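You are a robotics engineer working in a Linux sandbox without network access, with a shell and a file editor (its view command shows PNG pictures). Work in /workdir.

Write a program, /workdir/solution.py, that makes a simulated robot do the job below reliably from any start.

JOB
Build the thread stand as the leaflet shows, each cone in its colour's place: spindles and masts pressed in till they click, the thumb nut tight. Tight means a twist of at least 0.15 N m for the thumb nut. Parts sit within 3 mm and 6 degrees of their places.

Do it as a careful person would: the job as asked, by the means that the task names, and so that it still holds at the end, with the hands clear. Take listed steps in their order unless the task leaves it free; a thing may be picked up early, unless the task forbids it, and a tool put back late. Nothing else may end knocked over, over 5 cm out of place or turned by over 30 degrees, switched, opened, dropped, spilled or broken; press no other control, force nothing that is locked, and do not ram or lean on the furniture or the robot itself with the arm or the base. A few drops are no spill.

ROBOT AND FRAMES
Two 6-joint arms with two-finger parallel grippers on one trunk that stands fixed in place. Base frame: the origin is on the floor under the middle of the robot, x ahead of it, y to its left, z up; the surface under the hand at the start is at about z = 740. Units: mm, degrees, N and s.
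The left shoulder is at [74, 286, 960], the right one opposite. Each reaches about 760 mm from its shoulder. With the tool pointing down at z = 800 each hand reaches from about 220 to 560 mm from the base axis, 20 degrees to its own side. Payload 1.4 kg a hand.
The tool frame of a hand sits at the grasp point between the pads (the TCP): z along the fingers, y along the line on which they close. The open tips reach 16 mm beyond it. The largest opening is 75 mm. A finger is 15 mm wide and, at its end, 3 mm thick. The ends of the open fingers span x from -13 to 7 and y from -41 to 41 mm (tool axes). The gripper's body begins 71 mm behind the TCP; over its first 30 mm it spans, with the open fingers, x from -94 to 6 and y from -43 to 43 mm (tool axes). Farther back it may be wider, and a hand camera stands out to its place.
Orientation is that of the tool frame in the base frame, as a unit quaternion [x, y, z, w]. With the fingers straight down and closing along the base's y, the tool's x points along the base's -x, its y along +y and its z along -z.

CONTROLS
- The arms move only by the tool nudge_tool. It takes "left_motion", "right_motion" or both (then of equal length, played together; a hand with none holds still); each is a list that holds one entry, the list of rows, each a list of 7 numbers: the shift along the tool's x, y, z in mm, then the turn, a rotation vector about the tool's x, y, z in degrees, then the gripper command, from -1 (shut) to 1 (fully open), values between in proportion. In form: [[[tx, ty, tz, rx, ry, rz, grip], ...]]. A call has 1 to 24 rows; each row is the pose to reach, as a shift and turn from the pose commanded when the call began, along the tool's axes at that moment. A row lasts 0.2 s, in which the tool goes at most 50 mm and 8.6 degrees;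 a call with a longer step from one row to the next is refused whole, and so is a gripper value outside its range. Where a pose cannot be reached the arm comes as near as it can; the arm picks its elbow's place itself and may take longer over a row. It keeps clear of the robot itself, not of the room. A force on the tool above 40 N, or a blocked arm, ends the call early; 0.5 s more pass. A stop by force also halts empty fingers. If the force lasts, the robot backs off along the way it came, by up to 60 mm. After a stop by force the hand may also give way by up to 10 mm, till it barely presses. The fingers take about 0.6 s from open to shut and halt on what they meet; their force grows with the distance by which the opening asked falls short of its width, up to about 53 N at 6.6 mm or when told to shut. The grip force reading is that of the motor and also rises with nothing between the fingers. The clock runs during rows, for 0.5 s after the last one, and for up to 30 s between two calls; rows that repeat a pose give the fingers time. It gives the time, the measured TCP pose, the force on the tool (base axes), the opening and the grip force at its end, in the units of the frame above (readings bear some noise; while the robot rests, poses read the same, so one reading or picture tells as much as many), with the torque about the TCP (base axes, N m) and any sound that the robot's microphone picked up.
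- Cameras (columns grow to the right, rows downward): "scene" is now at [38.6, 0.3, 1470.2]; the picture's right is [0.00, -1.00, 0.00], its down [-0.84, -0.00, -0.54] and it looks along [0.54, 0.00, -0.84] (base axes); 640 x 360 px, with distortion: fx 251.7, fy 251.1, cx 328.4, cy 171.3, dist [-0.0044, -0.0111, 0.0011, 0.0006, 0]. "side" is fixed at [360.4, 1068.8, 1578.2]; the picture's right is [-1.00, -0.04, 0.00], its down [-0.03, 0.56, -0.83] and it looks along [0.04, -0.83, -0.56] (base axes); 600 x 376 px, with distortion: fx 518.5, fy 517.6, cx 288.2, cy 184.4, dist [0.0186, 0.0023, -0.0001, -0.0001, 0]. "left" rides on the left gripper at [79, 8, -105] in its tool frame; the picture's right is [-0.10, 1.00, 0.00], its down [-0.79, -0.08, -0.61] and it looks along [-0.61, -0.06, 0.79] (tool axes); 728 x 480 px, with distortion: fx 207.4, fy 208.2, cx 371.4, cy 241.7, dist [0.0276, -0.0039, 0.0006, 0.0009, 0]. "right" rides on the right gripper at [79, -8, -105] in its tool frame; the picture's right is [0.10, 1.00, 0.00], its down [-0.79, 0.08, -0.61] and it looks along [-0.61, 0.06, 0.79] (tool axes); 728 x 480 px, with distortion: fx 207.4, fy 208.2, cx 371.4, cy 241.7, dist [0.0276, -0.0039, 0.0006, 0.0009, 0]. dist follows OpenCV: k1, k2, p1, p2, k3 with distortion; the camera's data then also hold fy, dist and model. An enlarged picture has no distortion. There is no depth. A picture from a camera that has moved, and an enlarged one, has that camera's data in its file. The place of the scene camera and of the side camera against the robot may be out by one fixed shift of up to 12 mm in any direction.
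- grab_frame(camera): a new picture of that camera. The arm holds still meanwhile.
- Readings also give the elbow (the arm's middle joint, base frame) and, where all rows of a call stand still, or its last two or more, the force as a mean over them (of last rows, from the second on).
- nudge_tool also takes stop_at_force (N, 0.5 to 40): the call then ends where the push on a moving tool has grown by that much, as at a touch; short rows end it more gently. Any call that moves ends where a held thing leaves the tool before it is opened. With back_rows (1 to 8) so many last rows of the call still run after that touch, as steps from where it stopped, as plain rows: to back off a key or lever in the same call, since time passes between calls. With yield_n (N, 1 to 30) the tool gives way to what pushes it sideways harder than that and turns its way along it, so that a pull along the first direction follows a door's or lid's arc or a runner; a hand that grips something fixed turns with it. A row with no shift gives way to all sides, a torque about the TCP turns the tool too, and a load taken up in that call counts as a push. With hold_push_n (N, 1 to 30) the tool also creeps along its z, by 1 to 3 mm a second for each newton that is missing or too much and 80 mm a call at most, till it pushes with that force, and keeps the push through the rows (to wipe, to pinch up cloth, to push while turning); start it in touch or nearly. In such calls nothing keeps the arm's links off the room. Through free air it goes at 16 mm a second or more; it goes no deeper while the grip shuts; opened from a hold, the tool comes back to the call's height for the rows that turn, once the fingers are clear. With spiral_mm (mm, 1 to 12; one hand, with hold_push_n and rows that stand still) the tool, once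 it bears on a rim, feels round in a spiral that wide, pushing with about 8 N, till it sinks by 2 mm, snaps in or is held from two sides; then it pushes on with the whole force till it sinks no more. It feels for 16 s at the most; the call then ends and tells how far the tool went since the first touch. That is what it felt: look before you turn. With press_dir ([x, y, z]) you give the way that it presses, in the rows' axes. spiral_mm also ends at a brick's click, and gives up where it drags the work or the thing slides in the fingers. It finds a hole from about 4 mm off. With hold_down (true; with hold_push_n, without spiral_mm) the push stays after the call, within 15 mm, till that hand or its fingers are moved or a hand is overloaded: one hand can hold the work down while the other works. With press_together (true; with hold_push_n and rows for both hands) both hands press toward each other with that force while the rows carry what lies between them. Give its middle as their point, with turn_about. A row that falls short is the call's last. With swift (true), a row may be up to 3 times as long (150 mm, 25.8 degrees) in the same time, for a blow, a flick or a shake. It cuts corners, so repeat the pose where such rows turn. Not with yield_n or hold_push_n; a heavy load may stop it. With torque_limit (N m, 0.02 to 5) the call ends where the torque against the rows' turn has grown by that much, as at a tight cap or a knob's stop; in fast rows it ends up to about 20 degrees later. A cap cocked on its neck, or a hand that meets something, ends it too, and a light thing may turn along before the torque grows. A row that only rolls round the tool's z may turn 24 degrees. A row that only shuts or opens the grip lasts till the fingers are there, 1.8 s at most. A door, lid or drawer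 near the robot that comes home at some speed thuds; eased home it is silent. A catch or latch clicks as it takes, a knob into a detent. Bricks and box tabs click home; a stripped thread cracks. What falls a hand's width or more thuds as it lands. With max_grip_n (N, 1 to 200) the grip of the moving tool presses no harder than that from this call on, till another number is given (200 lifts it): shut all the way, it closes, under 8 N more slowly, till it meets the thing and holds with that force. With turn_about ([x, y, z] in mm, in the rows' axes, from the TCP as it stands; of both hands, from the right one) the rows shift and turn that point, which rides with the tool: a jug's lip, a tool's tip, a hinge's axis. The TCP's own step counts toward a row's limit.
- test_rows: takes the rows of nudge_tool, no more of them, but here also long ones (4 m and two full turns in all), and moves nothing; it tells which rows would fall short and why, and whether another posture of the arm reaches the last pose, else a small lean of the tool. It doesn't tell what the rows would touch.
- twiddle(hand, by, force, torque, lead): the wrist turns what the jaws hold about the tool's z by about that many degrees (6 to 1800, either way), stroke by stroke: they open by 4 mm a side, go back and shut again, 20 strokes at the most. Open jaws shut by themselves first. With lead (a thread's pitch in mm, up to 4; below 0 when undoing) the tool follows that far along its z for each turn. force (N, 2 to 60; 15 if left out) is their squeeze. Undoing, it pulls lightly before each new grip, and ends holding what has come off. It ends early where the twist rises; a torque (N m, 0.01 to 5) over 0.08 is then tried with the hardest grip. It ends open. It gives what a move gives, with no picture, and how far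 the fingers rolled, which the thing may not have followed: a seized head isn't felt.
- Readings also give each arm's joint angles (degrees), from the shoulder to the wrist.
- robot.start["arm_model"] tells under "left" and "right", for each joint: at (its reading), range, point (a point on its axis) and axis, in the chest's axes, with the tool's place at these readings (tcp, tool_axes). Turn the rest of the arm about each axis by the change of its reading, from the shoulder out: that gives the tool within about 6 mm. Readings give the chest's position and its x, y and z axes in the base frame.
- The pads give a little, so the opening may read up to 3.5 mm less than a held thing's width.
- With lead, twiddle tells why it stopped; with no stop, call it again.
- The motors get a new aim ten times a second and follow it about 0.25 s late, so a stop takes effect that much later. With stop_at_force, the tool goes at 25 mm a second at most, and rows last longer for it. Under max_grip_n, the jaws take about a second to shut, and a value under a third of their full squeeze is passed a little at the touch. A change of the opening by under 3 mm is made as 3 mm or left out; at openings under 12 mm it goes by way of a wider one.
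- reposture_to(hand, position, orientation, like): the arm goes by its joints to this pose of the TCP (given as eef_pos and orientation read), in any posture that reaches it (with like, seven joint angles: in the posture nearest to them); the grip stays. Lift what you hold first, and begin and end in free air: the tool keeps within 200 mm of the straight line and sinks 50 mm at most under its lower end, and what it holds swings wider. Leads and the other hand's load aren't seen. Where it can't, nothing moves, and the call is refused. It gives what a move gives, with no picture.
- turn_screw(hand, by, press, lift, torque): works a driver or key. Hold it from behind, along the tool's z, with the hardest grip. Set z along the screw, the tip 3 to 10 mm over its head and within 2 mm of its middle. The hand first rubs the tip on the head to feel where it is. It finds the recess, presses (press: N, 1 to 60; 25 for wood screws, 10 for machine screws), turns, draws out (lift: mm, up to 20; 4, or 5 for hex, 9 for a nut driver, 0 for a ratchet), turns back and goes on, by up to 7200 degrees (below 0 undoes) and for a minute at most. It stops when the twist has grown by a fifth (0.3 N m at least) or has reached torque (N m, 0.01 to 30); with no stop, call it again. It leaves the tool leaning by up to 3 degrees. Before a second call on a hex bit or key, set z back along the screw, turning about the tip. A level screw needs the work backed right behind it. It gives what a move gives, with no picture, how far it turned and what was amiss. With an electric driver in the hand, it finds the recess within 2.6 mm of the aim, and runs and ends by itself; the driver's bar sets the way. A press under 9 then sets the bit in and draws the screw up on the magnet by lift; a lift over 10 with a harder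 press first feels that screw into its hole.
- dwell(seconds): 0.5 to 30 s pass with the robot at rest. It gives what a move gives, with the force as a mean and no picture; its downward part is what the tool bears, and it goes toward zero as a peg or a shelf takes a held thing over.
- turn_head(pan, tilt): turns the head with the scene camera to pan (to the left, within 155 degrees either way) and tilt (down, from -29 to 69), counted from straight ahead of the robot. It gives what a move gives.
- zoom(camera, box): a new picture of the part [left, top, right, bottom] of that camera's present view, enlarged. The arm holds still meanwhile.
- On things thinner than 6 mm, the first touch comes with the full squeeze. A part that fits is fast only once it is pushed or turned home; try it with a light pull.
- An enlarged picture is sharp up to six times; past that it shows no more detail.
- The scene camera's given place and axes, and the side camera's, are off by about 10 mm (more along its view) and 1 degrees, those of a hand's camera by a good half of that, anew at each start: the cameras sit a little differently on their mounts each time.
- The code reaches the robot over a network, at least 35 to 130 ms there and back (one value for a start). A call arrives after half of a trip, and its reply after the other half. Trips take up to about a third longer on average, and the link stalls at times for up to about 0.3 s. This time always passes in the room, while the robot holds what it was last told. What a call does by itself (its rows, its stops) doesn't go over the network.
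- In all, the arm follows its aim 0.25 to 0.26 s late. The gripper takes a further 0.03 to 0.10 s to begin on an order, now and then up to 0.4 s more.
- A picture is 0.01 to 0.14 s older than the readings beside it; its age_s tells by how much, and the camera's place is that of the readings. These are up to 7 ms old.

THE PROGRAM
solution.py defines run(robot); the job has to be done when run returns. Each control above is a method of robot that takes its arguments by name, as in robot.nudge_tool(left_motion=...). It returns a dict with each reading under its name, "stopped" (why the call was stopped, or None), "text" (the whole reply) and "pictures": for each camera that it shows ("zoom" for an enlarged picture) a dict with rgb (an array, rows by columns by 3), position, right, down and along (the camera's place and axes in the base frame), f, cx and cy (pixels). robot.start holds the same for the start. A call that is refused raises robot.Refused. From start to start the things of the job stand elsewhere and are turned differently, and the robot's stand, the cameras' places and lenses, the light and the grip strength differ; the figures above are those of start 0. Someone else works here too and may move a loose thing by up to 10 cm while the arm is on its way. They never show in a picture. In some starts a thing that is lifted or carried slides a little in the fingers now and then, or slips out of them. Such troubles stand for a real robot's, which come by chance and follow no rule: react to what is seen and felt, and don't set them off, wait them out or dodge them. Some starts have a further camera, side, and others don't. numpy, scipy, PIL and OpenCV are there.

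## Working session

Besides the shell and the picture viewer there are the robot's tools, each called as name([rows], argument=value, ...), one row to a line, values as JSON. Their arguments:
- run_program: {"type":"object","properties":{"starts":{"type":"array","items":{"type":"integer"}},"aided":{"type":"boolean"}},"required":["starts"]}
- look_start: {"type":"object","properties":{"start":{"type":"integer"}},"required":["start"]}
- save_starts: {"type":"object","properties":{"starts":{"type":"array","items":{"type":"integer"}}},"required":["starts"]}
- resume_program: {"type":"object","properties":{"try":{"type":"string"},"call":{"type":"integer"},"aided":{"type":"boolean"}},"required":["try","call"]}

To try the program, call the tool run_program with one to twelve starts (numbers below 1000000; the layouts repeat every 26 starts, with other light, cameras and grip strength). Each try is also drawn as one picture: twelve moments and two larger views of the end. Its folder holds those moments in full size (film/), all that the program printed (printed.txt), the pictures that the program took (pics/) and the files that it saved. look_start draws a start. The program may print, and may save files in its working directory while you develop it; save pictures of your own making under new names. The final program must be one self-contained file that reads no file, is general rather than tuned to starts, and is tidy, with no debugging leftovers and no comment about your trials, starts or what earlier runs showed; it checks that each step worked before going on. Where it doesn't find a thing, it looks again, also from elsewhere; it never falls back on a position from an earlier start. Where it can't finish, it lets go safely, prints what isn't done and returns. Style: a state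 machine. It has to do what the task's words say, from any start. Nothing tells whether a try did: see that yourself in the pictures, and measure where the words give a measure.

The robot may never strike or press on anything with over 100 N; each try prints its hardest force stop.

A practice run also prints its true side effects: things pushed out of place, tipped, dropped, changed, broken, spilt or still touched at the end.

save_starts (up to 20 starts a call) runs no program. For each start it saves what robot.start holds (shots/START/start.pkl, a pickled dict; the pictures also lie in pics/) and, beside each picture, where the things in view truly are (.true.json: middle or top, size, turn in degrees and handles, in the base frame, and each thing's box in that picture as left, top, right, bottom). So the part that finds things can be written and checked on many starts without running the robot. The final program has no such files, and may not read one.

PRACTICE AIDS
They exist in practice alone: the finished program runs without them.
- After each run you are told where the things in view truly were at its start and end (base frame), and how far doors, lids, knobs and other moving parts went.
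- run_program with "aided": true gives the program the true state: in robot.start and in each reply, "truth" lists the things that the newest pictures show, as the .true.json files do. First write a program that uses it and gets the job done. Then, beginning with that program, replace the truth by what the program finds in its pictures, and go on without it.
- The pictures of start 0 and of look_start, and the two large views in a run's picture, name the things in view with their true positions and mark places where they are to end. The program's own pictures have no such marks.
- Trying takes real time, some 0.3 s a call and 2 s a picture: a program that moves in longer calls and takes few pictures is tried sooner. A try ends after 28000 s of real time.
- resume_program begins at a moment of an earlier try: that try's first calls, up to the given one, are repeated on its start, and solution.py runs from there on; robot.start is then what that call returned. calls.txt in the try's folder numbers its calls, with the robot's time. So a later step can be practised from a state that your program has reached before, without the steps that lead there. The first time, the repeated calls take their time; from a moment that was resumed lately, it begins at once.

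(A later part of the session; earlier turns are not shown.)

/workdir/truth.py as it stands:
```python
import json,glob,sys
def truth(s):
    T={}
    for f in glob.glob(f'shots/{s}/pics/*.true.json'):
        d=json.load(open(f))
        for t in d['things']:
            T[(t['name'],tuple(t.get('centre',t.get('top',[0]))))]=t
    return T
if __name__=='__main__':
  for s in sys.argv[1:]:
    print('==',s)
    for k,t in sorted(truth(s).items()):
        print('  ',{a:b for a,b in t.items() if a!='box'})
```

View /workdir/tmp/m.png

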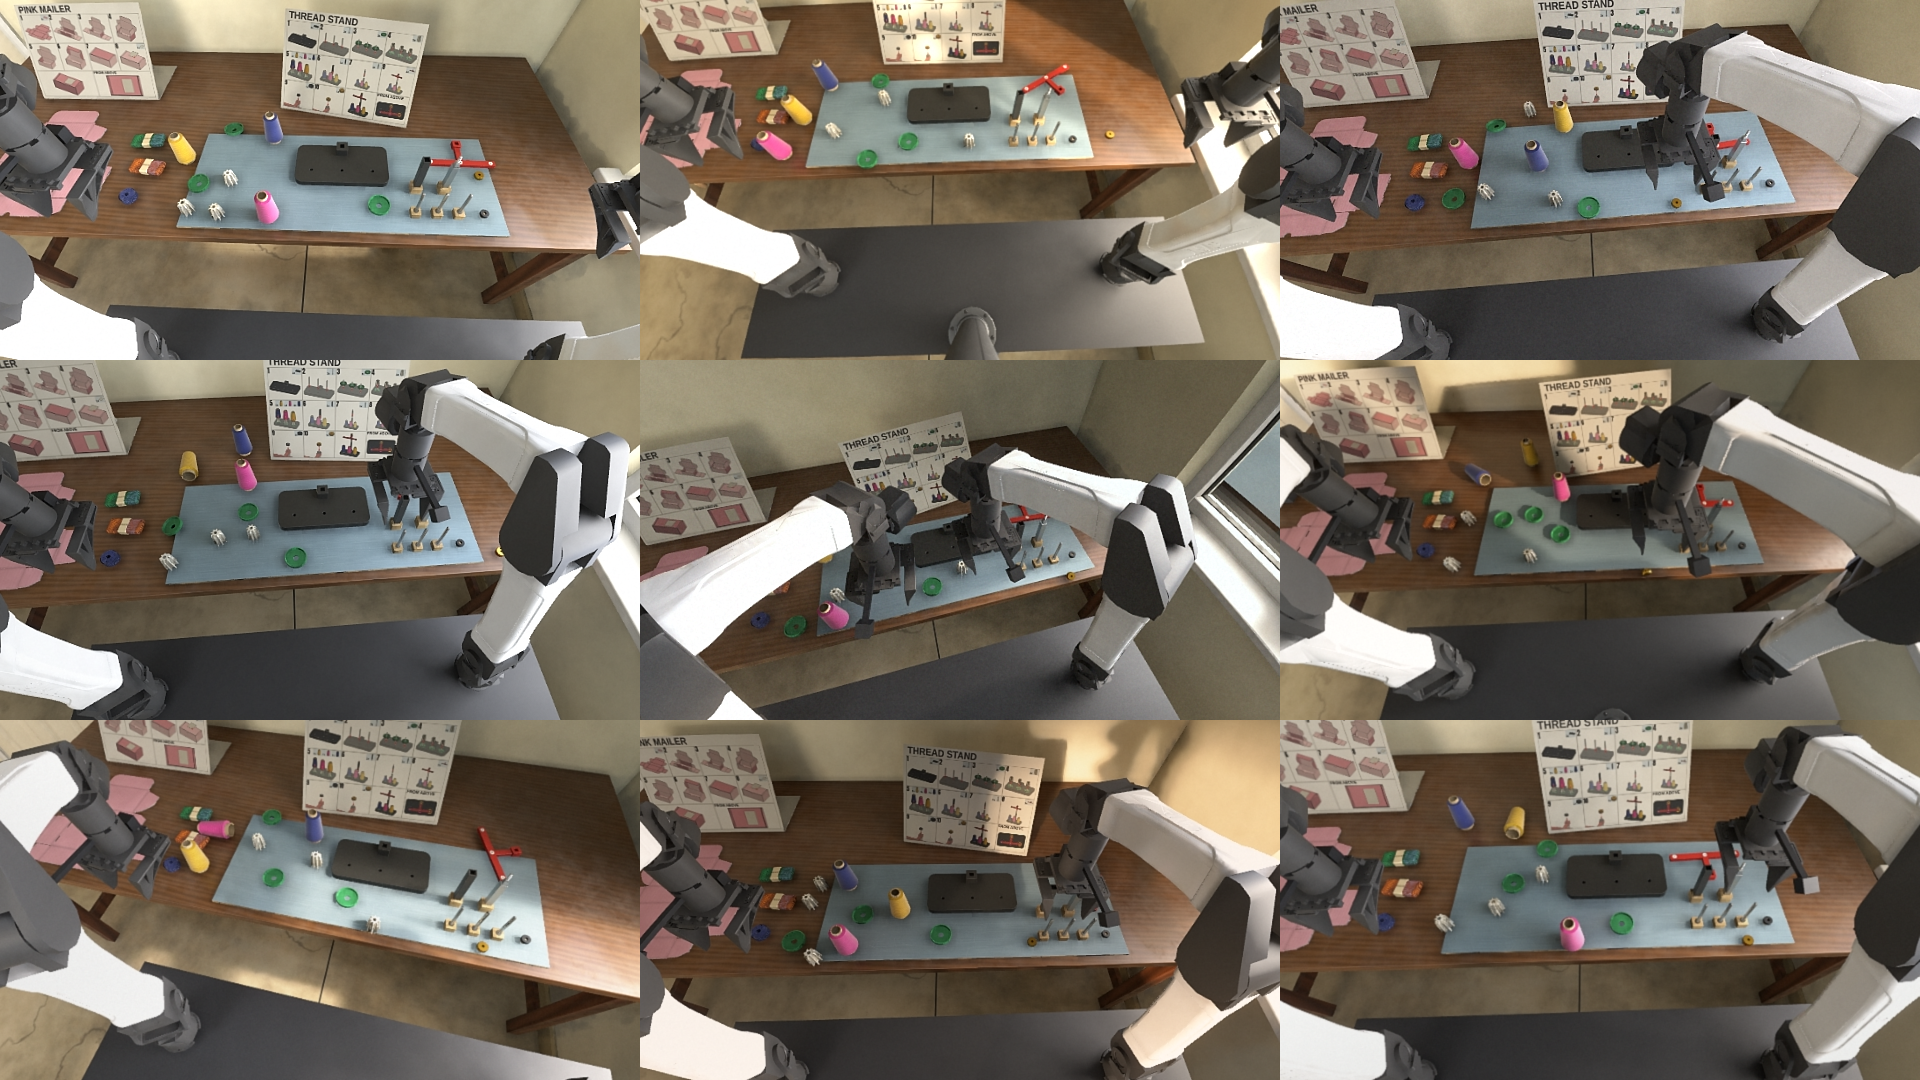

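```bash
cd /workdir; python3 - <<'E'
from truth import truth
import pickle
for s in range(0,30):
    T=truth(s)
    d=pickle.load(open(f'shots/{s}/start.pkl','rb'))
    print('==',s, d['chest position'], d['head pan, tilt'], 'L',d['left_eef_pos'],'R',d['right_eef_pos'], list(d['pictures']))
    out=[]
    for k,t in sorted(T.items()):
        n=t['name'].replace('thread ','').replace('cone dish','dish').replace('cone holder','holder').replace(' cone','')
        if n in('spindle','silver mast'): continue
        c=t['centre']
        out.append(f"{n}({c[0]:.0f},{c[1]:.0f},{c[2]:.0f}"+(f" T{t['tilt']}" if t['tilt'] else '')+(f" y{t['yaw']:.0f}" if n in('guide','black mast') else '')+")")
    print('   ',' '.join(out))
E
```

```text
== 0 [0.1, -0.0, 960.1] [0.2, 57.2] L [265.5, 61.1, 971.0] R [334.7, -208.7, 970.5] ['scene', 'right', 'left', 'side']
    black mast(455,-300,818 y-90) dish(356,257,754) dish(357,343,750 T10) dish(568,101,754) holder(326,29,771) holder(523,180,771) holder(720,309,762) navy(702,185,792) pink(473,371,792) spacer collar(380,-465,761) guide(538,-512,757 y-72) yellow(518,258,801)
== 1 [-0.0, 0.0, 960.1] [2.3, 54.9] L [270.4, 450.0, 1025.6] R [251.9, -474.6, 969.3] ['scene', 'right', 'left', 'side']
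    black mast(505,-200,818 y-90) dish(450,-99,754) dish(503,395,754) dish(712,342,751 T12) holder(410,318,771) holder(420,400,771) holder(514,306,771) navy(676,207,801) pink(411,186,801) spacer collar(430,-365,761) guide(630,-341,757 y-91) yellow(597,459,792)
== 2 [0.1, -0.1, 960.1] [-0.8, 64.4] L [256.1, 465.8, 1024.8] R [265.2, -456.8, 1011.3] ['scene', 'right', 'left', 'side']
    black mast(505,-150,818 y-90) dish(390,288,754) dish(445,172,754) dish(688,282,754) holder(430,-8,771) holder(484,398,771) holder(602,256,771) navy(678,447,801) pink(425,547,792) spacer collar(430,-315,761) guide(646,-294,757 y123) yellow(549,513,792)
== 3 [-0.0, 0.1, 960.2] [-4.0, 59.9] L [284.4, 434.0, 969.7] R [297.8, -151.5, 970.5] ['scene', 'right', 'left', 'side']
    black mast(455,-300,818 y-90) dish(354,20,754) dish(414,379,745) dish(651,291,753 T16) holder(380,105,771) holder(416,286,771) holder(702,190,762) navy(495,152,801) pink(528,354,792) spacer collar(380,-465,761) guide(549,-355,757 y-84) yellow(627,81,801)
== 4 [0.0, 0.1, 960.1] [-5.2, 59.7] L [281.9, 440.4, 969.9] R [343.5, -195.9, 970.6] ['scene', 'right', 'left', 'side']
    black mast(455,-250,818 y-90) dish(372,35,754) dish(499,381,752 T14) dish(529,169,754) holder(379,362,771) holder(442,242,771) holder(449,149,771) navy(791,197,792) pink(632,174,801) spacer collar(380,-415,761) guide(577,-311,757 y54) yellow(722,366,762 T95)
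== 5 [0.1, 0.0, 959.9] [-14.9, 53.0] L [264.8, 69.5, 970.7] R [297.4, -152.9, 970.3] ['scene', 'right', 'left', 'side']
    black mast(455,-300,818 y-90) dish(367,380,745) dish(386,-11,754) dish(684,293,745) holder(418,-110,771) holder(422,260,771) holder(575,158,771) navy(500,98,801) pink(350,256,801) spacer collar(380,-465,761) guide(598,-388,757 y-94) yellow(578,309,801)
== 6 [-0.1, -0.1, 960.1] [-2.8, 58.6] L [279.0, 443.8, 969.7] R [249.4, -109.5, 1025.0] ['scene', 'right', 'left', 'side']
    black mast(455,-250,818 y-90) dish(445,129,754) dish(506,312,754) dish(521,217,754) holder(356,433,762) holder(369,213,771) holder(515,422,762) navy(702,433,762 T95) pink(596,130,801) spacer collar(380,-415,761) guide(578,-340,757 y-90) yellow(769,249,792)
== 7 [0.0, 0.1, 960.0] [13.2, 59.4] L [266.9, 456.2, 969.1] R [257.5, -470.5, 969.4] ['scene', 'right', 'left', 'side']
    black mast(505,-200,818 y-90) dish(456,71,754) dish(475,279,754) dish(689,355,754) holder(388,-7,771) holder(548,177,771) holder(577,356,771) navy(640,206,801) pink(603,505,762 T95) spacer collar(430,-365,761) guide(695,-331,757 y-163) yellow(475,500,792)
== 8 [-0.1, 0.0, 960.0] [-2.9, 55.9] L [275.1, 439.0, 967.3] R [328.0, -221.2, 970.8] ['scene', 'right', 'left', 'side']
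    black mast(455,-250,818 y-90) dish(385,434,745) dish(391,40,754) dish(458,261,754) holder(330,361,771) holder(500,417,762) holder(563,400,762) navy(564,317,801) pink(361,282,801) spacer collar(380,-415,761) guide(561,-422,757 y-168) yellow(466,154,801)
== 9 [-0.1, -0.0, 960.0] [-1.3, 59.0] L [287.9, 420.6, 968.8] R [352.1, -280.2, 970.7] ['scene', 'right', 'left', 'side']
    black mast(455,-250,818 y-90) dish(386,-58,754) dish(511,221,754) dish(625,140,754) holder(393,369,771) holder(434,250,771) holder(528,145,771) navy(737,393,792) pink(342,60,801) spacer collar(380,-415,761) guide(553,-301,757 y93) yellow(727,239,762 T95)
== 10 [0.0, 0.1, 959.8] [4.8, 57.1] L [263.4, 457.3, 1025.0] R [259.4, -467.9, 969.3] ['scene', 'right', 'left', 'side']
    black mast(505,-250,818 y-90) dish(414,148,754) dish(418,389,751 T12) dish(704,436,745) holder(416,64,771) holder(455,234,771) holder(755,266,762) navy(521,403,792) pink(592,137,801) spacer collar(430,-415,761) guide(683,-384,759 T7 y118) yellow(630,280,801)
== 11 [-0.2, 0.0, 960.0] [12.0, 58.5] L [279.5, 442.4, 969.8] R [243.7, -484.2, 993.5] ['scene', 'right', 'left', 'side']
    black mast(505,-250,818 y-90) dish(451,60,754) dish(525,274,754) dish(744,217,745) holder(410,-26,771) holder(419,137,771) holder(428,274,771) navy(468,446,762 T95) pink(594,356,801) spacer collar(430,-415,761) guide(606,-299,757 y109) yellow(676,340,801)
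== 12 [-0.2, -0.0, 959.9] [-21.4, 67.8] L [291.2, 416.0, 999.9] R [304.8, -249.3, 970.5] ['scene', 'right', 'left', 'side']
    black mast(455,-250,818 y-90) dish(349,-20,754) dish(432,133,754) dish(600,352,754) holder(341,184,771) holder(392,253,771) holder(681,117,754 T94) navy(488,245,801) pink(586,196,801) spacer collar(380,-415,761) guide(410,-506,753 T6 y-167) yellow(758,215,792)
== 13 [-0.0, -0.1, 960.1] [-5.7, 49.7] L [287.5, 421.3, 968.6] R [321.6, -228.1, 970.8] ['scene', 'right', 'left', 'side']
    black mast(455,-300,818 y-90) dish(343,327,753 T16) dish(480,94,754) dish(778,240,745) holder(332,182,771) holder(398,171,771) holder(609,154,771) navy(459,370,792) pink(392,-26,801) spacer collar(380,-465,761) guide(508,-490,757 y36) yellow(530,207,801)
== 14 [0.0, -0.2, 959.9] [1.5, 56.6] L [269.0, 453.6, 970.1] R [252.2, -469.4, 1003.0] ['scene', 'right', 'left', 'side']
    black mast(505,-250,818 y-90) dish(430,186,754) dish(517,377,753 T16) dish(609,287,754) holder(379,53,771) holder(395,274,771) holder(441,-127,771) navy(465,10,801) pink(674,142,801) spacer collar(430,-415,761) guide(657,-368,757 y-163) yellow(787,356,762 T95)
== 15 [-0.1, -0.1, 959.9] [-1.6, 63.7] L [278.5, 443.9, 968.9] R [246.4, -486.6, 969.9] ['scene', 'right', 'left', 'side']
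    black mast(505,-250,818 y-90) dish(383,-50,754) dish(526,412,745) dish(530,320,754) holder(457,61,771) holder(679,20,771) holder(720,122,754 T94) navy(534,140,801) pink(571,234,801) spacer collar(430,-415,761) guide(655,-364,757 y24) yellow(785,242,792)
== 16 [-0.2, 0.1, 959.9] [-14.5, 62.0] L [306.0, 386.0, 969.0] R [193.3, -523.3, 970.7] ['scene', 'right', 'left', 'side']
    black mast(455,-300,818 y-90) dish(375,-128,754) dish(389,38,754) dish(496,193,754) holder(361,316,771) holder(392,138,771) holder(484,303,771) navy(756,245,792) pink(584,367,792) spacer collar(380,-465,761) guide(600,-472,757 y134) yellow(586,146,801)
== 17 [0.1, -0.2, 959.7] [2.7, 56.8] L [289.4, 422.0, 966.8] R [314.9, -237.7, 1005.7] ['scene', 'right', 'left', 'side']
    black mast(455,-250,818 y-90) dish(403,-40,754) dish(515,136,754) dish(749,260,745) holder(345,391,766 T16) holder(368,123,771) holder(665,223,762) navy(486,231,801) pink(452,360,801) spacer collar(380,-415,761) guide(587,-400,757 y113) yellow(600,446,792)
== 18 [0.2, -0.1, 960.0] [0.9, 56.7] L [274.0, 443.8, 1015.2] R [306.1, -133.0, 970.7] ['scene', 'right', 'left', 'side']
    black mast(455,-250,818 y-90) dish(480,144,754) dish(492,400,745) dish(508,259,754) holder(329,362,771) holder(357,199,771) holder(581,233,771) navy(373,36,801) pink(640,85,801) spacer collar(380,-415,761) guide(604,-445,757 y-115) yellow(605,364,801)
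== 19 [-0.1, -0.1, 960.1] [-6.9, 46.3] L [280.9, 441.1, 968.8] R [241.6, -486.5, 970.3] ['scene', 'right', 'left', 'side']
    black mast(505,-250,818 y-90) dish(457,55,754) dish(543,151,754) dish(787,347,745) holder(449,257,771) holder(610,307,771) holder(672,179,771) navy(544,243,801) pink(417,-63,801) spacer collar(430,-415,761) guide(640,-357,757 y162) yellow(457,413,792)
== 20 [0.1, 0.1, 960.2] [4.9, 56.0] L [290.3, 420.4, 1004.6] R [343.3, -193.8, 970.6] ['scene', 'right', 'left', 'side']
    black mast(455,-250,818 y-90) dish(387,67,754) dish(407,-96,754) dish(431,439,745) holder(508,215,771) holder(522,409,762) holder(725,297,762) navy(629,164,801) pink(465,303,801) spacer collar(380,-415,761) guide(615,-402,757 y162) yellow(571,303,801)
== 21 [-0.0, -0.2, 959.8] [-5.4, 59.2] L [273.8, 444.2, 1015.8] R [298.6, -148.1, 970.5] ['scene', 'right', 'left', 'side']
    black mast(455,-300,818 y-90) dish(490,227,754) dish(512,353,745) dish(612,344,750 T10) holder(384,287,771) holder(459,152,771) holder(557,79,771) navy(361,78,801) pink(349,-21,801) spacer collar(380,-465,761) guide(626,-425,757 y-176) yellow(382,176,801)
== 22 [0.2, 0.2, 960.0] [15.6, 55.3] L [268.1, 456.4, 993.8] R [255.8, -471.3, 969.2] ['scene', 'right', 'left', 'side']
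    black mast(505,-200,818 y-90) dish(392,-97,754) dish(456,430,752 T14) dish(753,338,745) holder(383,128,771) holder(423,17,771) holder(659,495,762) navy(578,294,801) pink(659,190,801) spacer collar(430,-365,761) guide(653,-275,757 y-2) yellow(550,208,801)
== 23 [0.1, -0.0, 959.9] [-4.2, 56.3] L [263.5, 461.4, 970.1] R [312.3, -118.4, 970.8] ['scene', 'right', 'left', 'side']
    black mast(455,-250,818 y-90) dish(329,300,754) dish(384,439,745) dish(669,231,750 T10) holder(380,53,771) holder(478,410,762) holder(643,140,771) navy(473,144,801) pink(396,-70,801) spacer collar(380,-415,761) guide(578,-340,757 y-90) yellow(605,367,801)
== 24 [0.0, 0.1, 960.0] [-10.2, 61.3] L [291.9, 414.9, 969.7] R [354.7, -284.8, 970.6] ['scene', 'right', 'left', 'side']
    black mast(455,-300,818 y-90) dish(408,-205,754) dish(414,394,745) dish(539,340,751 T11) holder(414,-90,771) holder(422,233,771) holder(526,264,771) navy(601,136,801) pink(504,108,801) spacer collar(380,-465,761) guide(552,-436,757 y-87) yellow(704,361,762 T95)
== 25 [-0.1, -0.2, 959.9] [-9.9, 50.2] L [262.8, 464.5, 969.7] R [262.5, -465.5, 996.7] ['scene', 'right', 'left', 'side']
    black mast(505,-250,818 y-90) dish(483,387,751 T12) dish(525,174,754) dish(699,437,745) holder(400,-60,771) holder(445,168,771) holder(760,314,762) navy(458,96,801) pink(616,219,801) spacer collar(430,-415,761) guide(635,-356,757 y-164) yellow(635,320,801)
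== 26 [-0.1, 0.1, 960.0] [0.8, 57.4] L [289.4, 419.1, 968.9] R [329.0, -217.6, 970.5] ['scene', 'right', 'left', 'side']
    black mast(455,-300,818 y-90) dish(356,257,754) dish(357,343,750 T10) dish(568,101,754) holder(326,29,771) holder(523,180,771) holder(720,309,762) navy(702,185,792) pink(473,371,792) spacer collar(380,-465,761) guide(538,-512,757 y-72) yellow(518,258,801)
== 27 [-0.1, 0.1, 960.0] [6.6, 53.5] L [271.5, 451.9, 969.0] R [304.2, -137.4, 1018.3] ['scene', 'right', 'left', 'side']
    black mast(505,-200,818 y-90) dish(450,-99,754) dish(503,395,754) dish(712,342,751 T12) holder(410,318,771) holder(420,400,771) holder(514,306,771) navy(676,207,801) pink(411,186,801) spacer collar(430,-365,761) guide(630,-341,757 y-91) yellow(597,459,792)
== 28 [-0.2, 0.1, 959.8] [9.6, 60.1] L [256.7, 466.9, 969.8] R [265.0, -457.6, 968.3] ['scene', 'right', 'left', 'side']
    black mast(505,-150,818 y-90) dish(390,288,754) dish(445,172,754) dish(688,282,754) holder(430,-8,771) holder(484,398,771) holder(602,256,771) navy(678,447,801) pink(425,547,792) spacer collar(430,-315,761) guide(646,-294,757 y123) yellow(549,513,792)
== 29 [-0.1, -0.2, 959.9] [-0.3, 52.8] L [282.3, 431.1, 969.3] R [348.2, -260.8, 971.1] ['scene', 'right', 'left', 'side']
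    black mast(455,-300,818 y-90) dish(354,20,754) dish(414,379,745) dish(651,291,753 T16) holder(380,105,771) holder(416,286,771) holder(702,190,762) navy(495,152,801) pink(529,353,792) spacer collar(380,-465,761) guide(549,-355,757 y-84) yellow(627,81,801)
```

look_start(start=1)

```text
time: 0.0
left_eef_pos: [270.4, 450.0, 1025.6]
left_orientation: [-0.001, 1.0, 0.006, 0.002]
left_ft_force: [0.0, 0.3, -0.2]
left_torque: [0.04, -0.02, 0.03]
left_finger_gap: 75.0
left_grip_force: 0.0
left_joint angles: [-30.3, 5.4, 0.0, 88.5, 85.6, 90.5, -30.2]
left_elbow: [98.9, 322.9, 1223.1]
right_eef_pos: [251.9, -474.6, 969.3]
right_orientation: [0.001, 1.0, -0.007, 0.001]
right_ft_force: [1.1, 0.2, -0.2]
right_torque: [-0.02, 0.0, 0.01]
right_finger_gap: 75.0
right_grip_force: 0.0
right_joint angles: [-36.2, 4.2, 0.0, 102.7, 72.6, 90.6, -36.0]
right_elbow: [91.9, -323.0, 1223.1]
chest position: [-0.0, 0.0, 960.1]
chest axes: [[1.0, 0.0, 0.0], [0.0, 1.0, 0.0], [0.0, 0.0, 1.0]]
head pan, tilt: [2.3, 54.9]
pictures: runs/003_start1/pics/000_scene.png, runs/003_start1/pics/000_right.png, runs/003_start1/pics/000_left.png, runs/003_start1/pics/000_side.png
```

View /workdir/runs/003_start1/pics/000_scene.png

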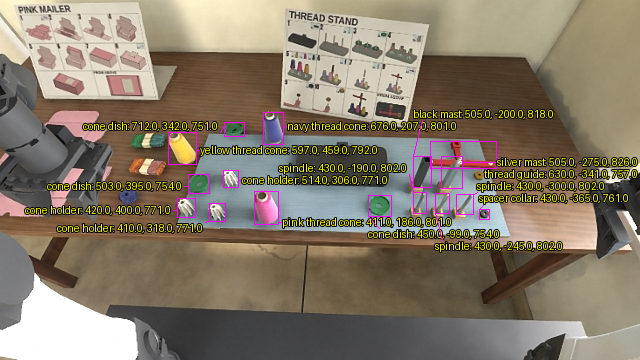

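```bash
cd /workdir; ls -R runs | head -30; cat > solution.py <<'E'
import numpy as np, cv2, pickle
def run(robot):
    print(robot.start.keys())
    print(robot.start.get('truth'))
    print([a for a in dir(robot) if not a.startswith('_')])
    boxes=[[275,0,440,130],[280,5,360,65],[355,10,435,70],[280,45,360,100],[350,55,430,110],[280,80,355,120],[345,85,420,130],[290,135,400,195],[400,135,510,230],[170,165,260,230]]
    for b in boxes:
        r=robot.zoom(camera='scene',box=b)
        print(r['text'], {k:(v if k!='rgb' else v.shape) for k,v in r['pictures']['zoom'].items()})
E
```

```text
runs:
003_start1

runs/003_start1:
pics

runs/003_start1/pics:
000_left.json
000_left.png
000_right.json
000_right.png
000_scene.json
000_scene.png
000_side.json
000_side.png
```

run_program(starts=[1], aided=true)

```text
start 1: the program ran to its end; ended at 1 s after 10 calls; force stops 0; side effects: none; picture: runs/004_start1/film.png
truly, at the start (base frame, mm): cone dish middle [503.0, 395.0, 754.0], turned 61.0 degrees; cone holder middle [514.0, 306.0, 771.0], turned -113.0 degrees; navy thread cone middle [676.0, 207.0, 801.0], turned 72.0 degrees; cone dish middle [712.0, 342.0, 751.0], turned -7.0 degrees; cone holder middle [410.0, 318.0, 771.0], turned -15.0 degrees; pink thread cone middle [411.0, 186.0, 801.0], turned -107.0 degrees; cone dish middle [450.0, -99.0, 754.0], turned 82.0 degrees; cone holder middle [420.0, 400.0, 771.0], turned 134.0 degrees; yellow thread cone middle [597.0, 459.0, 792.0], turned -64.0 degrees; thread guide middle [630.0, -341.0, 757.0], turned -91.0 degrees; spacer collar middle [430.0, -365.0, 761.0], turned -90.0 degrees; spindle middle [430.0, -190.0, 802.0], turned -90.0 degrees; spindle middle [430.0,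 -245.0, 802.0], turned -90.0 degrees; spindle middle [430.0, -300.0, 802.0], turned -90.0 degrees; black mast middle [505.0, -200.0, 818.0], turned -90.0 degrees; silver mast middle [505.0, -275.0, 826.0], turned -90.0 degrees
truly, at the end (base frame, mm): cone dish middle [503.0, 395.0, 754.0], turned 61.0 degrees; cone holder middle [514.0, 306.0, 771.0], turned -113.0 degrees; navy thread cone middle [676.0, 207.0, 801.0], turned 72.0 degrees; cone dish middle [712.0, 342.0, 751.0], turned -7.0 degrees; cone holder middle [410.0, 318.0, 771.0], turned -15.0 degrees; pink thread cone middle [411.0, 186.0, 801.0], turned -107.0 degrees; cone dish middle [450.0, -99.0, 754.0], turned 82.0 degrees; cone holder middle [420.0, 400.0, 771.0], turned 134.0 degrees; yellow thread cone middle [597.0, 459.0, 792.0], turned -64.0 degrees; thread guide middle [630.0, -341.0, 757.0], turned -91.0 degrees; spacer collar middle [430.0, -365.0, 761.0], turned -90.0 degrees; spindle middle [430.0, -190.0, 802.0], turned -90.0 degrees; spindle middle [430.0, -245.0, 802.0], turned -90.0 degrees; spindle middle [430.0, -300.0, 802.0], turned -90.0 degrees; black mast middle [505.0, -200.0, 818.0], turned -90.0 degrees; silver mast middle [505.0, -275.0, 826.0], turned -90.0 degrees
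f': 1817.8, 'cx': 370.1, 'cy': 988.2, 'age_s': 0.031, 'rgb': (358, 640, 3)}
5.90 times; it has an f, cx and cy of its own {'position': array([  41.7,    3.5, 1473.5]), 'right': array([ 0.0394, -0.9992,  0.    ]), 'down': array([-0.8177, -0.0323, -0.5747]), 'along': array([ 0.5743,  0.0227, -0.8183]), 'f': 1817.8, 'cx': -74.4, 'cy': 958.7, 'age_s': 0.034, 'rgb': (358, 640, 3)}
6.46 times; it has an f, cx and cy of its own {'position': array([  41.7,    3.5, 1473.5]), 'right': array([ 0.0394, -0.9992,  0.    ]), 'down': array([-0.8177, -0.0323, -0.5747]), 'along': array([ 0.5743,  0.0227, -0.8183]), 'f': 1990.1, 'cx': 374.5, 'cy': 820.3, 'age_s': 0.037, 'rgb': (358, 640, 3)}
6.47 times; it has an f, cx and cy of its own {'position': array([  41.7,    3.5, 1473.5]), 'right': array([ 0.0394, -0.9992,  0.    ]), 'down': array([-0.8177, -0.0323, -0.5747]), 'along': array([ 0.5743,  0.0227, -0.8183]), 'f': 1993.2, 'cx': -79.6, 'cy': 756.4, 'age_s': 0.017, 'rgb': (358, 640, 3)}
8.52 times; it has an f, cx and cy of its own {'position': array([  41.7,    3.5, 1473.5]), 'right': array([ 0.0394, -0.9992,  0.    ]), 'down': array([-0.8177, -0.0323, -0.5747]), 'along': array([ 0.5743,  0.0227, -0.8183]), 'f': 2624.8, 'cx': 412.9, 'cy': 788.9, 'age_s': 0.03, 'rgb': (358, 640, 3)}
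7.93 times; it has an f, cx and cy of its own {'position': array([  41.7,    3.5, 1473.5]), 'right': array([ 0.0394, -0.9992,  0.    ]), 'down': array([-0.8177, -0.0323, -0.5747]), 'along': array([ 0.5743,  0.0227, -0.8183]), 'f': 2441.3, 'cx': -109.0, 'cy': 686.9, 'age_s': 0.043, 'rgb': (358, 640, 3)}
5.81 times; it has an f, cx and cy of its own {'position': array([  41.7,    3.5, 1473.5]), 'right': array([ 0.0394, -0.9992,  0.    ]), 'down': array([-0.8177, -0.0323, -0.5747]), 'along': array([ 0.5743,  0.0227, -0.8183]), 'f': 1791.0, 'cx': 223.6, 'cy': 216.1, 'age_s': 0.046, 'rgb': (358, 640, 3)}
3.76 times; it has an f, cx and cy of its own {'position': array([  41.7,    3.5, 1473.5]), 'right': array([ 0.0394, -0.9992,  0.    ]), 'down': array([-0.8177, -0.0323, -0.5747]), 'along': array([ 0.5743,  0.0227, -0.8183]), 'f': 1156.7, 'cx': -156.3, 'cy': 137.5, 'age_s': 0.026, 'rgb': (358, 640, 3)}
5.49 times; it has an f, cx and cy of its own {'position': array([  41.7,    3.5, 1473.5]), 'right': array([ 0.0394, -0.9992,  0.    ]), 'down': array([-0.8177, -0.0323, -0.5747]), 'along': array([ 0.5743,  0.0227, -0.8183]), 'f': 1690.9, 'cx': 943.8, 'cy': 35.0, 'age_s': 0.039, 'rgb': (358, 640, 3)}
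```

```bash
cd /workdir; ls -R runs/004_start1; head -c 2500 runs/004_start1/printed.txt; cat runs/004_start1/calls.txt
```

```text
runs/004_start1:
calls.txt
film
film.png
pics
printed.txt
solution.py

runs/004_start1/film:
00_0s.png
01_0s.png
02_0s.png
03_0s.png
04_0s.png
05_0s.png
06_1s.png
07_1s.png
08_1s.png
09_1s.png
10_1s.png
11_1s.png

runs/004_start1/pics:
000_left.json
000_left.png
000_right.json
000_right.png
000_scene.json
000_scene.png
000_side.json
000_side.png
001_zoom.json
001_zoom.png
002_zoom.json
002_zoom.png
003_zoom.json
003_zoom.png
004_zoom.json
004_zoom.png
005_zoom.json
005_zoom.png
006_zoom.json
006_zoom.png
007_zoom.json
007_zoom.png
008_zoom.json
008_zoom.png
009_zoom.json
009_zoom.png
010_zoom.json
010_zoom.png
dict_keys(['stopped', 'text', 'time', 'left_eef_pos', 'left_orientation', 'left_ft_force', 'left_torque', 'left_finger_gap', 'left_grip_force', 'left_joint angles', 'left_elbow', 'right_eef_pos', 'right_orientation', 'right_ft_force', 'right_torque', 'right_finger_gap', 'right_grip_force', 'right_joint angles', 'right_elbow', 'chest position', 'chest axes', 'head pan, tilt', 'truth', 'pictures', 'arm_model'])
[{'name': 'cone dish', 'centre': [503.0, 395.0, 754.0], 'size': [58.0, 58.0, 11.0], 'yaw': 61.0, 'tilt': 0, 'foot_top_z': [749.0, 760.0]}, {'name': 'cone holder', 'centre': [514.0, 306.0, 771.0], 'size': [34.0, 34.0, 45.0], 'yaw': -113.0, 'tilt': 0, 'foot_top_z': [749.0, 794.0]}, {'name': 'navy thread cone', 'centre': [676.0, 207.0, 801.0], 'size': [54.0, 54.0, 105.0], 'yaw': 72.0, 'tilt': 0, 'foot_top_z': [749.0, 854.0]}, {'name': 'cone dish', 'centre': [712.0, 342.0, 751.0], 'size': [58.0, 58.0, 11.0], 'yaw': -7.0, 'tilt': 12, 'foot_top_z': [739.0, 763.0]}, {'name': 'cone holder', 'centre': [410.0, 318.0, 771.0], 'size': [34.0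, 34.0, 45.0], 'yaw': -15.0, 'tilt': 0, 'foot_top_z': [749.0, 794.0]}, {'name': 'pink thread cone', 'centre': [411.0, 186.0, 801.0], 'size': [54.0, 54.0, 105.0], 'yaw': -107.0, 'tilt': 0, 'foot_top_z': [749.0, 854.0]}, {'name': 'cone dish', 'centre': [450.0, -99.0, 754.0], 'size': [58.0, 58.0, 11.0], 'yaw': 82.0, 'tilt': 0, 'foot_top_z': [749.0, 760.0]}, {'name': 'cone holder', 'centre': [420.0, 400.0, 771.0], 'size': [34.0, 34.0, 45.0], 'yaw': 134.0, 'tilt': 0, 'foot_top_z': [749.0, 794.0]}, {'name': 'yellow thread cone', 'centre': [597.0, 459.0, 792.0], 'size': [54.0, 54.0, 105.0], 'yaw': -64.0, 'tilt': 0, 'foot_top_z': [740.0, 845.0]}, {'name': 'thread guide', 'centre': [630.0, -341.0, 757.0], 'size': [196.0, 88.0, 16.0], 'yaw': -91.0, 'tilt': 0, 'foot_top_z': [749.0, 765.0]}, {'name': 'spacer collar', 'centre': [430.0, -365.0, 761.0], 'size': [22.0, 22.0, 8.0], 'yaw': -90.0, 'tilt': 0, 'foot_top_z': [757.0, 765.0]}, {'name': 'spindle', 'centre': [430.0, -190.0, 802.0], 'size': [14.0, 14.0, 99.0], 'yaw': -90.0, 'tilt': 0, 'foot_top_z': [753.0, 852.0]}, {'name': 'spindle', 'centre': [430.0, -245.0, 802.0], 'size': [14.0, 14.0, 99.0], 'yaw': -90.0, 'tilt': 0, 'foot_top_z': [753.0, 852.0]}, {'name': 'spindle', 'centre': [430.0, -300.0, 802.0], 'size': [14.0, 14.0, 99.0], 'yaw': -90.0, 'tilt': 0, 'foot_top_z': [753.0, 852.0]}, {'name': 'black mast', 'centre': [505.0, -200.0, 818.0], 'size': [18.0, 18.0, 132.0], 'yaw': -90.0, 'ti1 0.1 s zoom
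2 0.2 s zoom
3 0.2 s zoom
4 0.3 s zoom
5 0.4 s zoom
6 0.5 s zoom
7 0.5 s zoom
8 0.6 s zoom
9 0.7 s zoom
10 0.8 s zoom
```

View /workdir/runs/004_start1/film.png

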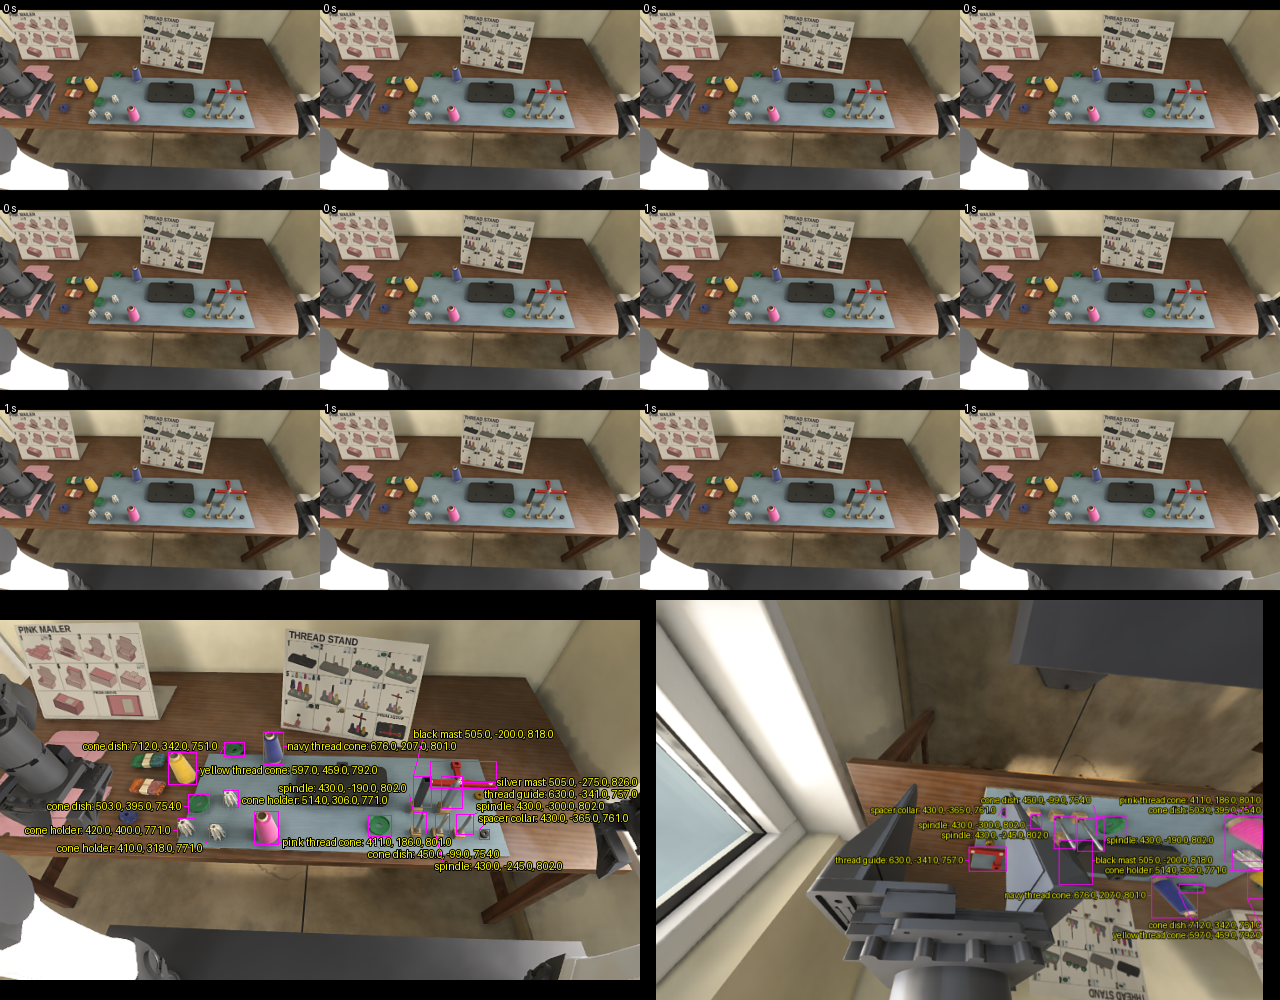

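```bash
cd /workdir; cat > mont.py <<'E'
import cv2,numpy as np,sys
def mont(files,cols=2,out='tmp/m.png',scale=1.0,label=True):
    ims=[cv2.imread(f) if isinstance(f,str) else f for f in files]
    h=max(i.shape[0] for i in ims); w=max(i.shape[1] for i in ims)
    rows=(len(ims)+cols-1)//cols
    M=np.zeros((rows*h,cols*w,3),np.uint8)
    for k,i in enumerate(ims):
        i=i.copy()
        if i.ndim==2: i=cv2.cvtColor(i,cv2.COLOR_GRAY2BGR)
        if label and isinstance(files[k],str): cv2.putText(i,files[k].split('/')[-1],(3,14),0,0.5,(0,255,255),1)
        M[k//cols*h:k//cols*h+i.shape[0],k%cols*w:k%cols*w+i.shape[1]]=i
    if scale!=1: M=cv2.resize(M,None,fx=scale,fy=scale,interpolation=cv2.INTER_AREA if scale<1 else cv2.INTER_CUBIC)
    cv2.imwrite(out,M)
if __name__=='__main__':
    mont(sys.argv[3:],int(sys.argv[1]),scale=float(sys.argv[2]))
E
python3 mont.py 2 1.3 runs/004_start1/pics/00[2-7]_zoom.png; cp tmp/m.png tmp/m1.png;  python3 mont.py 2 1.3 runs/004_start1/pics/00[189]_zoom.png runs/004_start1/pics/010_zoom.png
```

```text
(no output)
```

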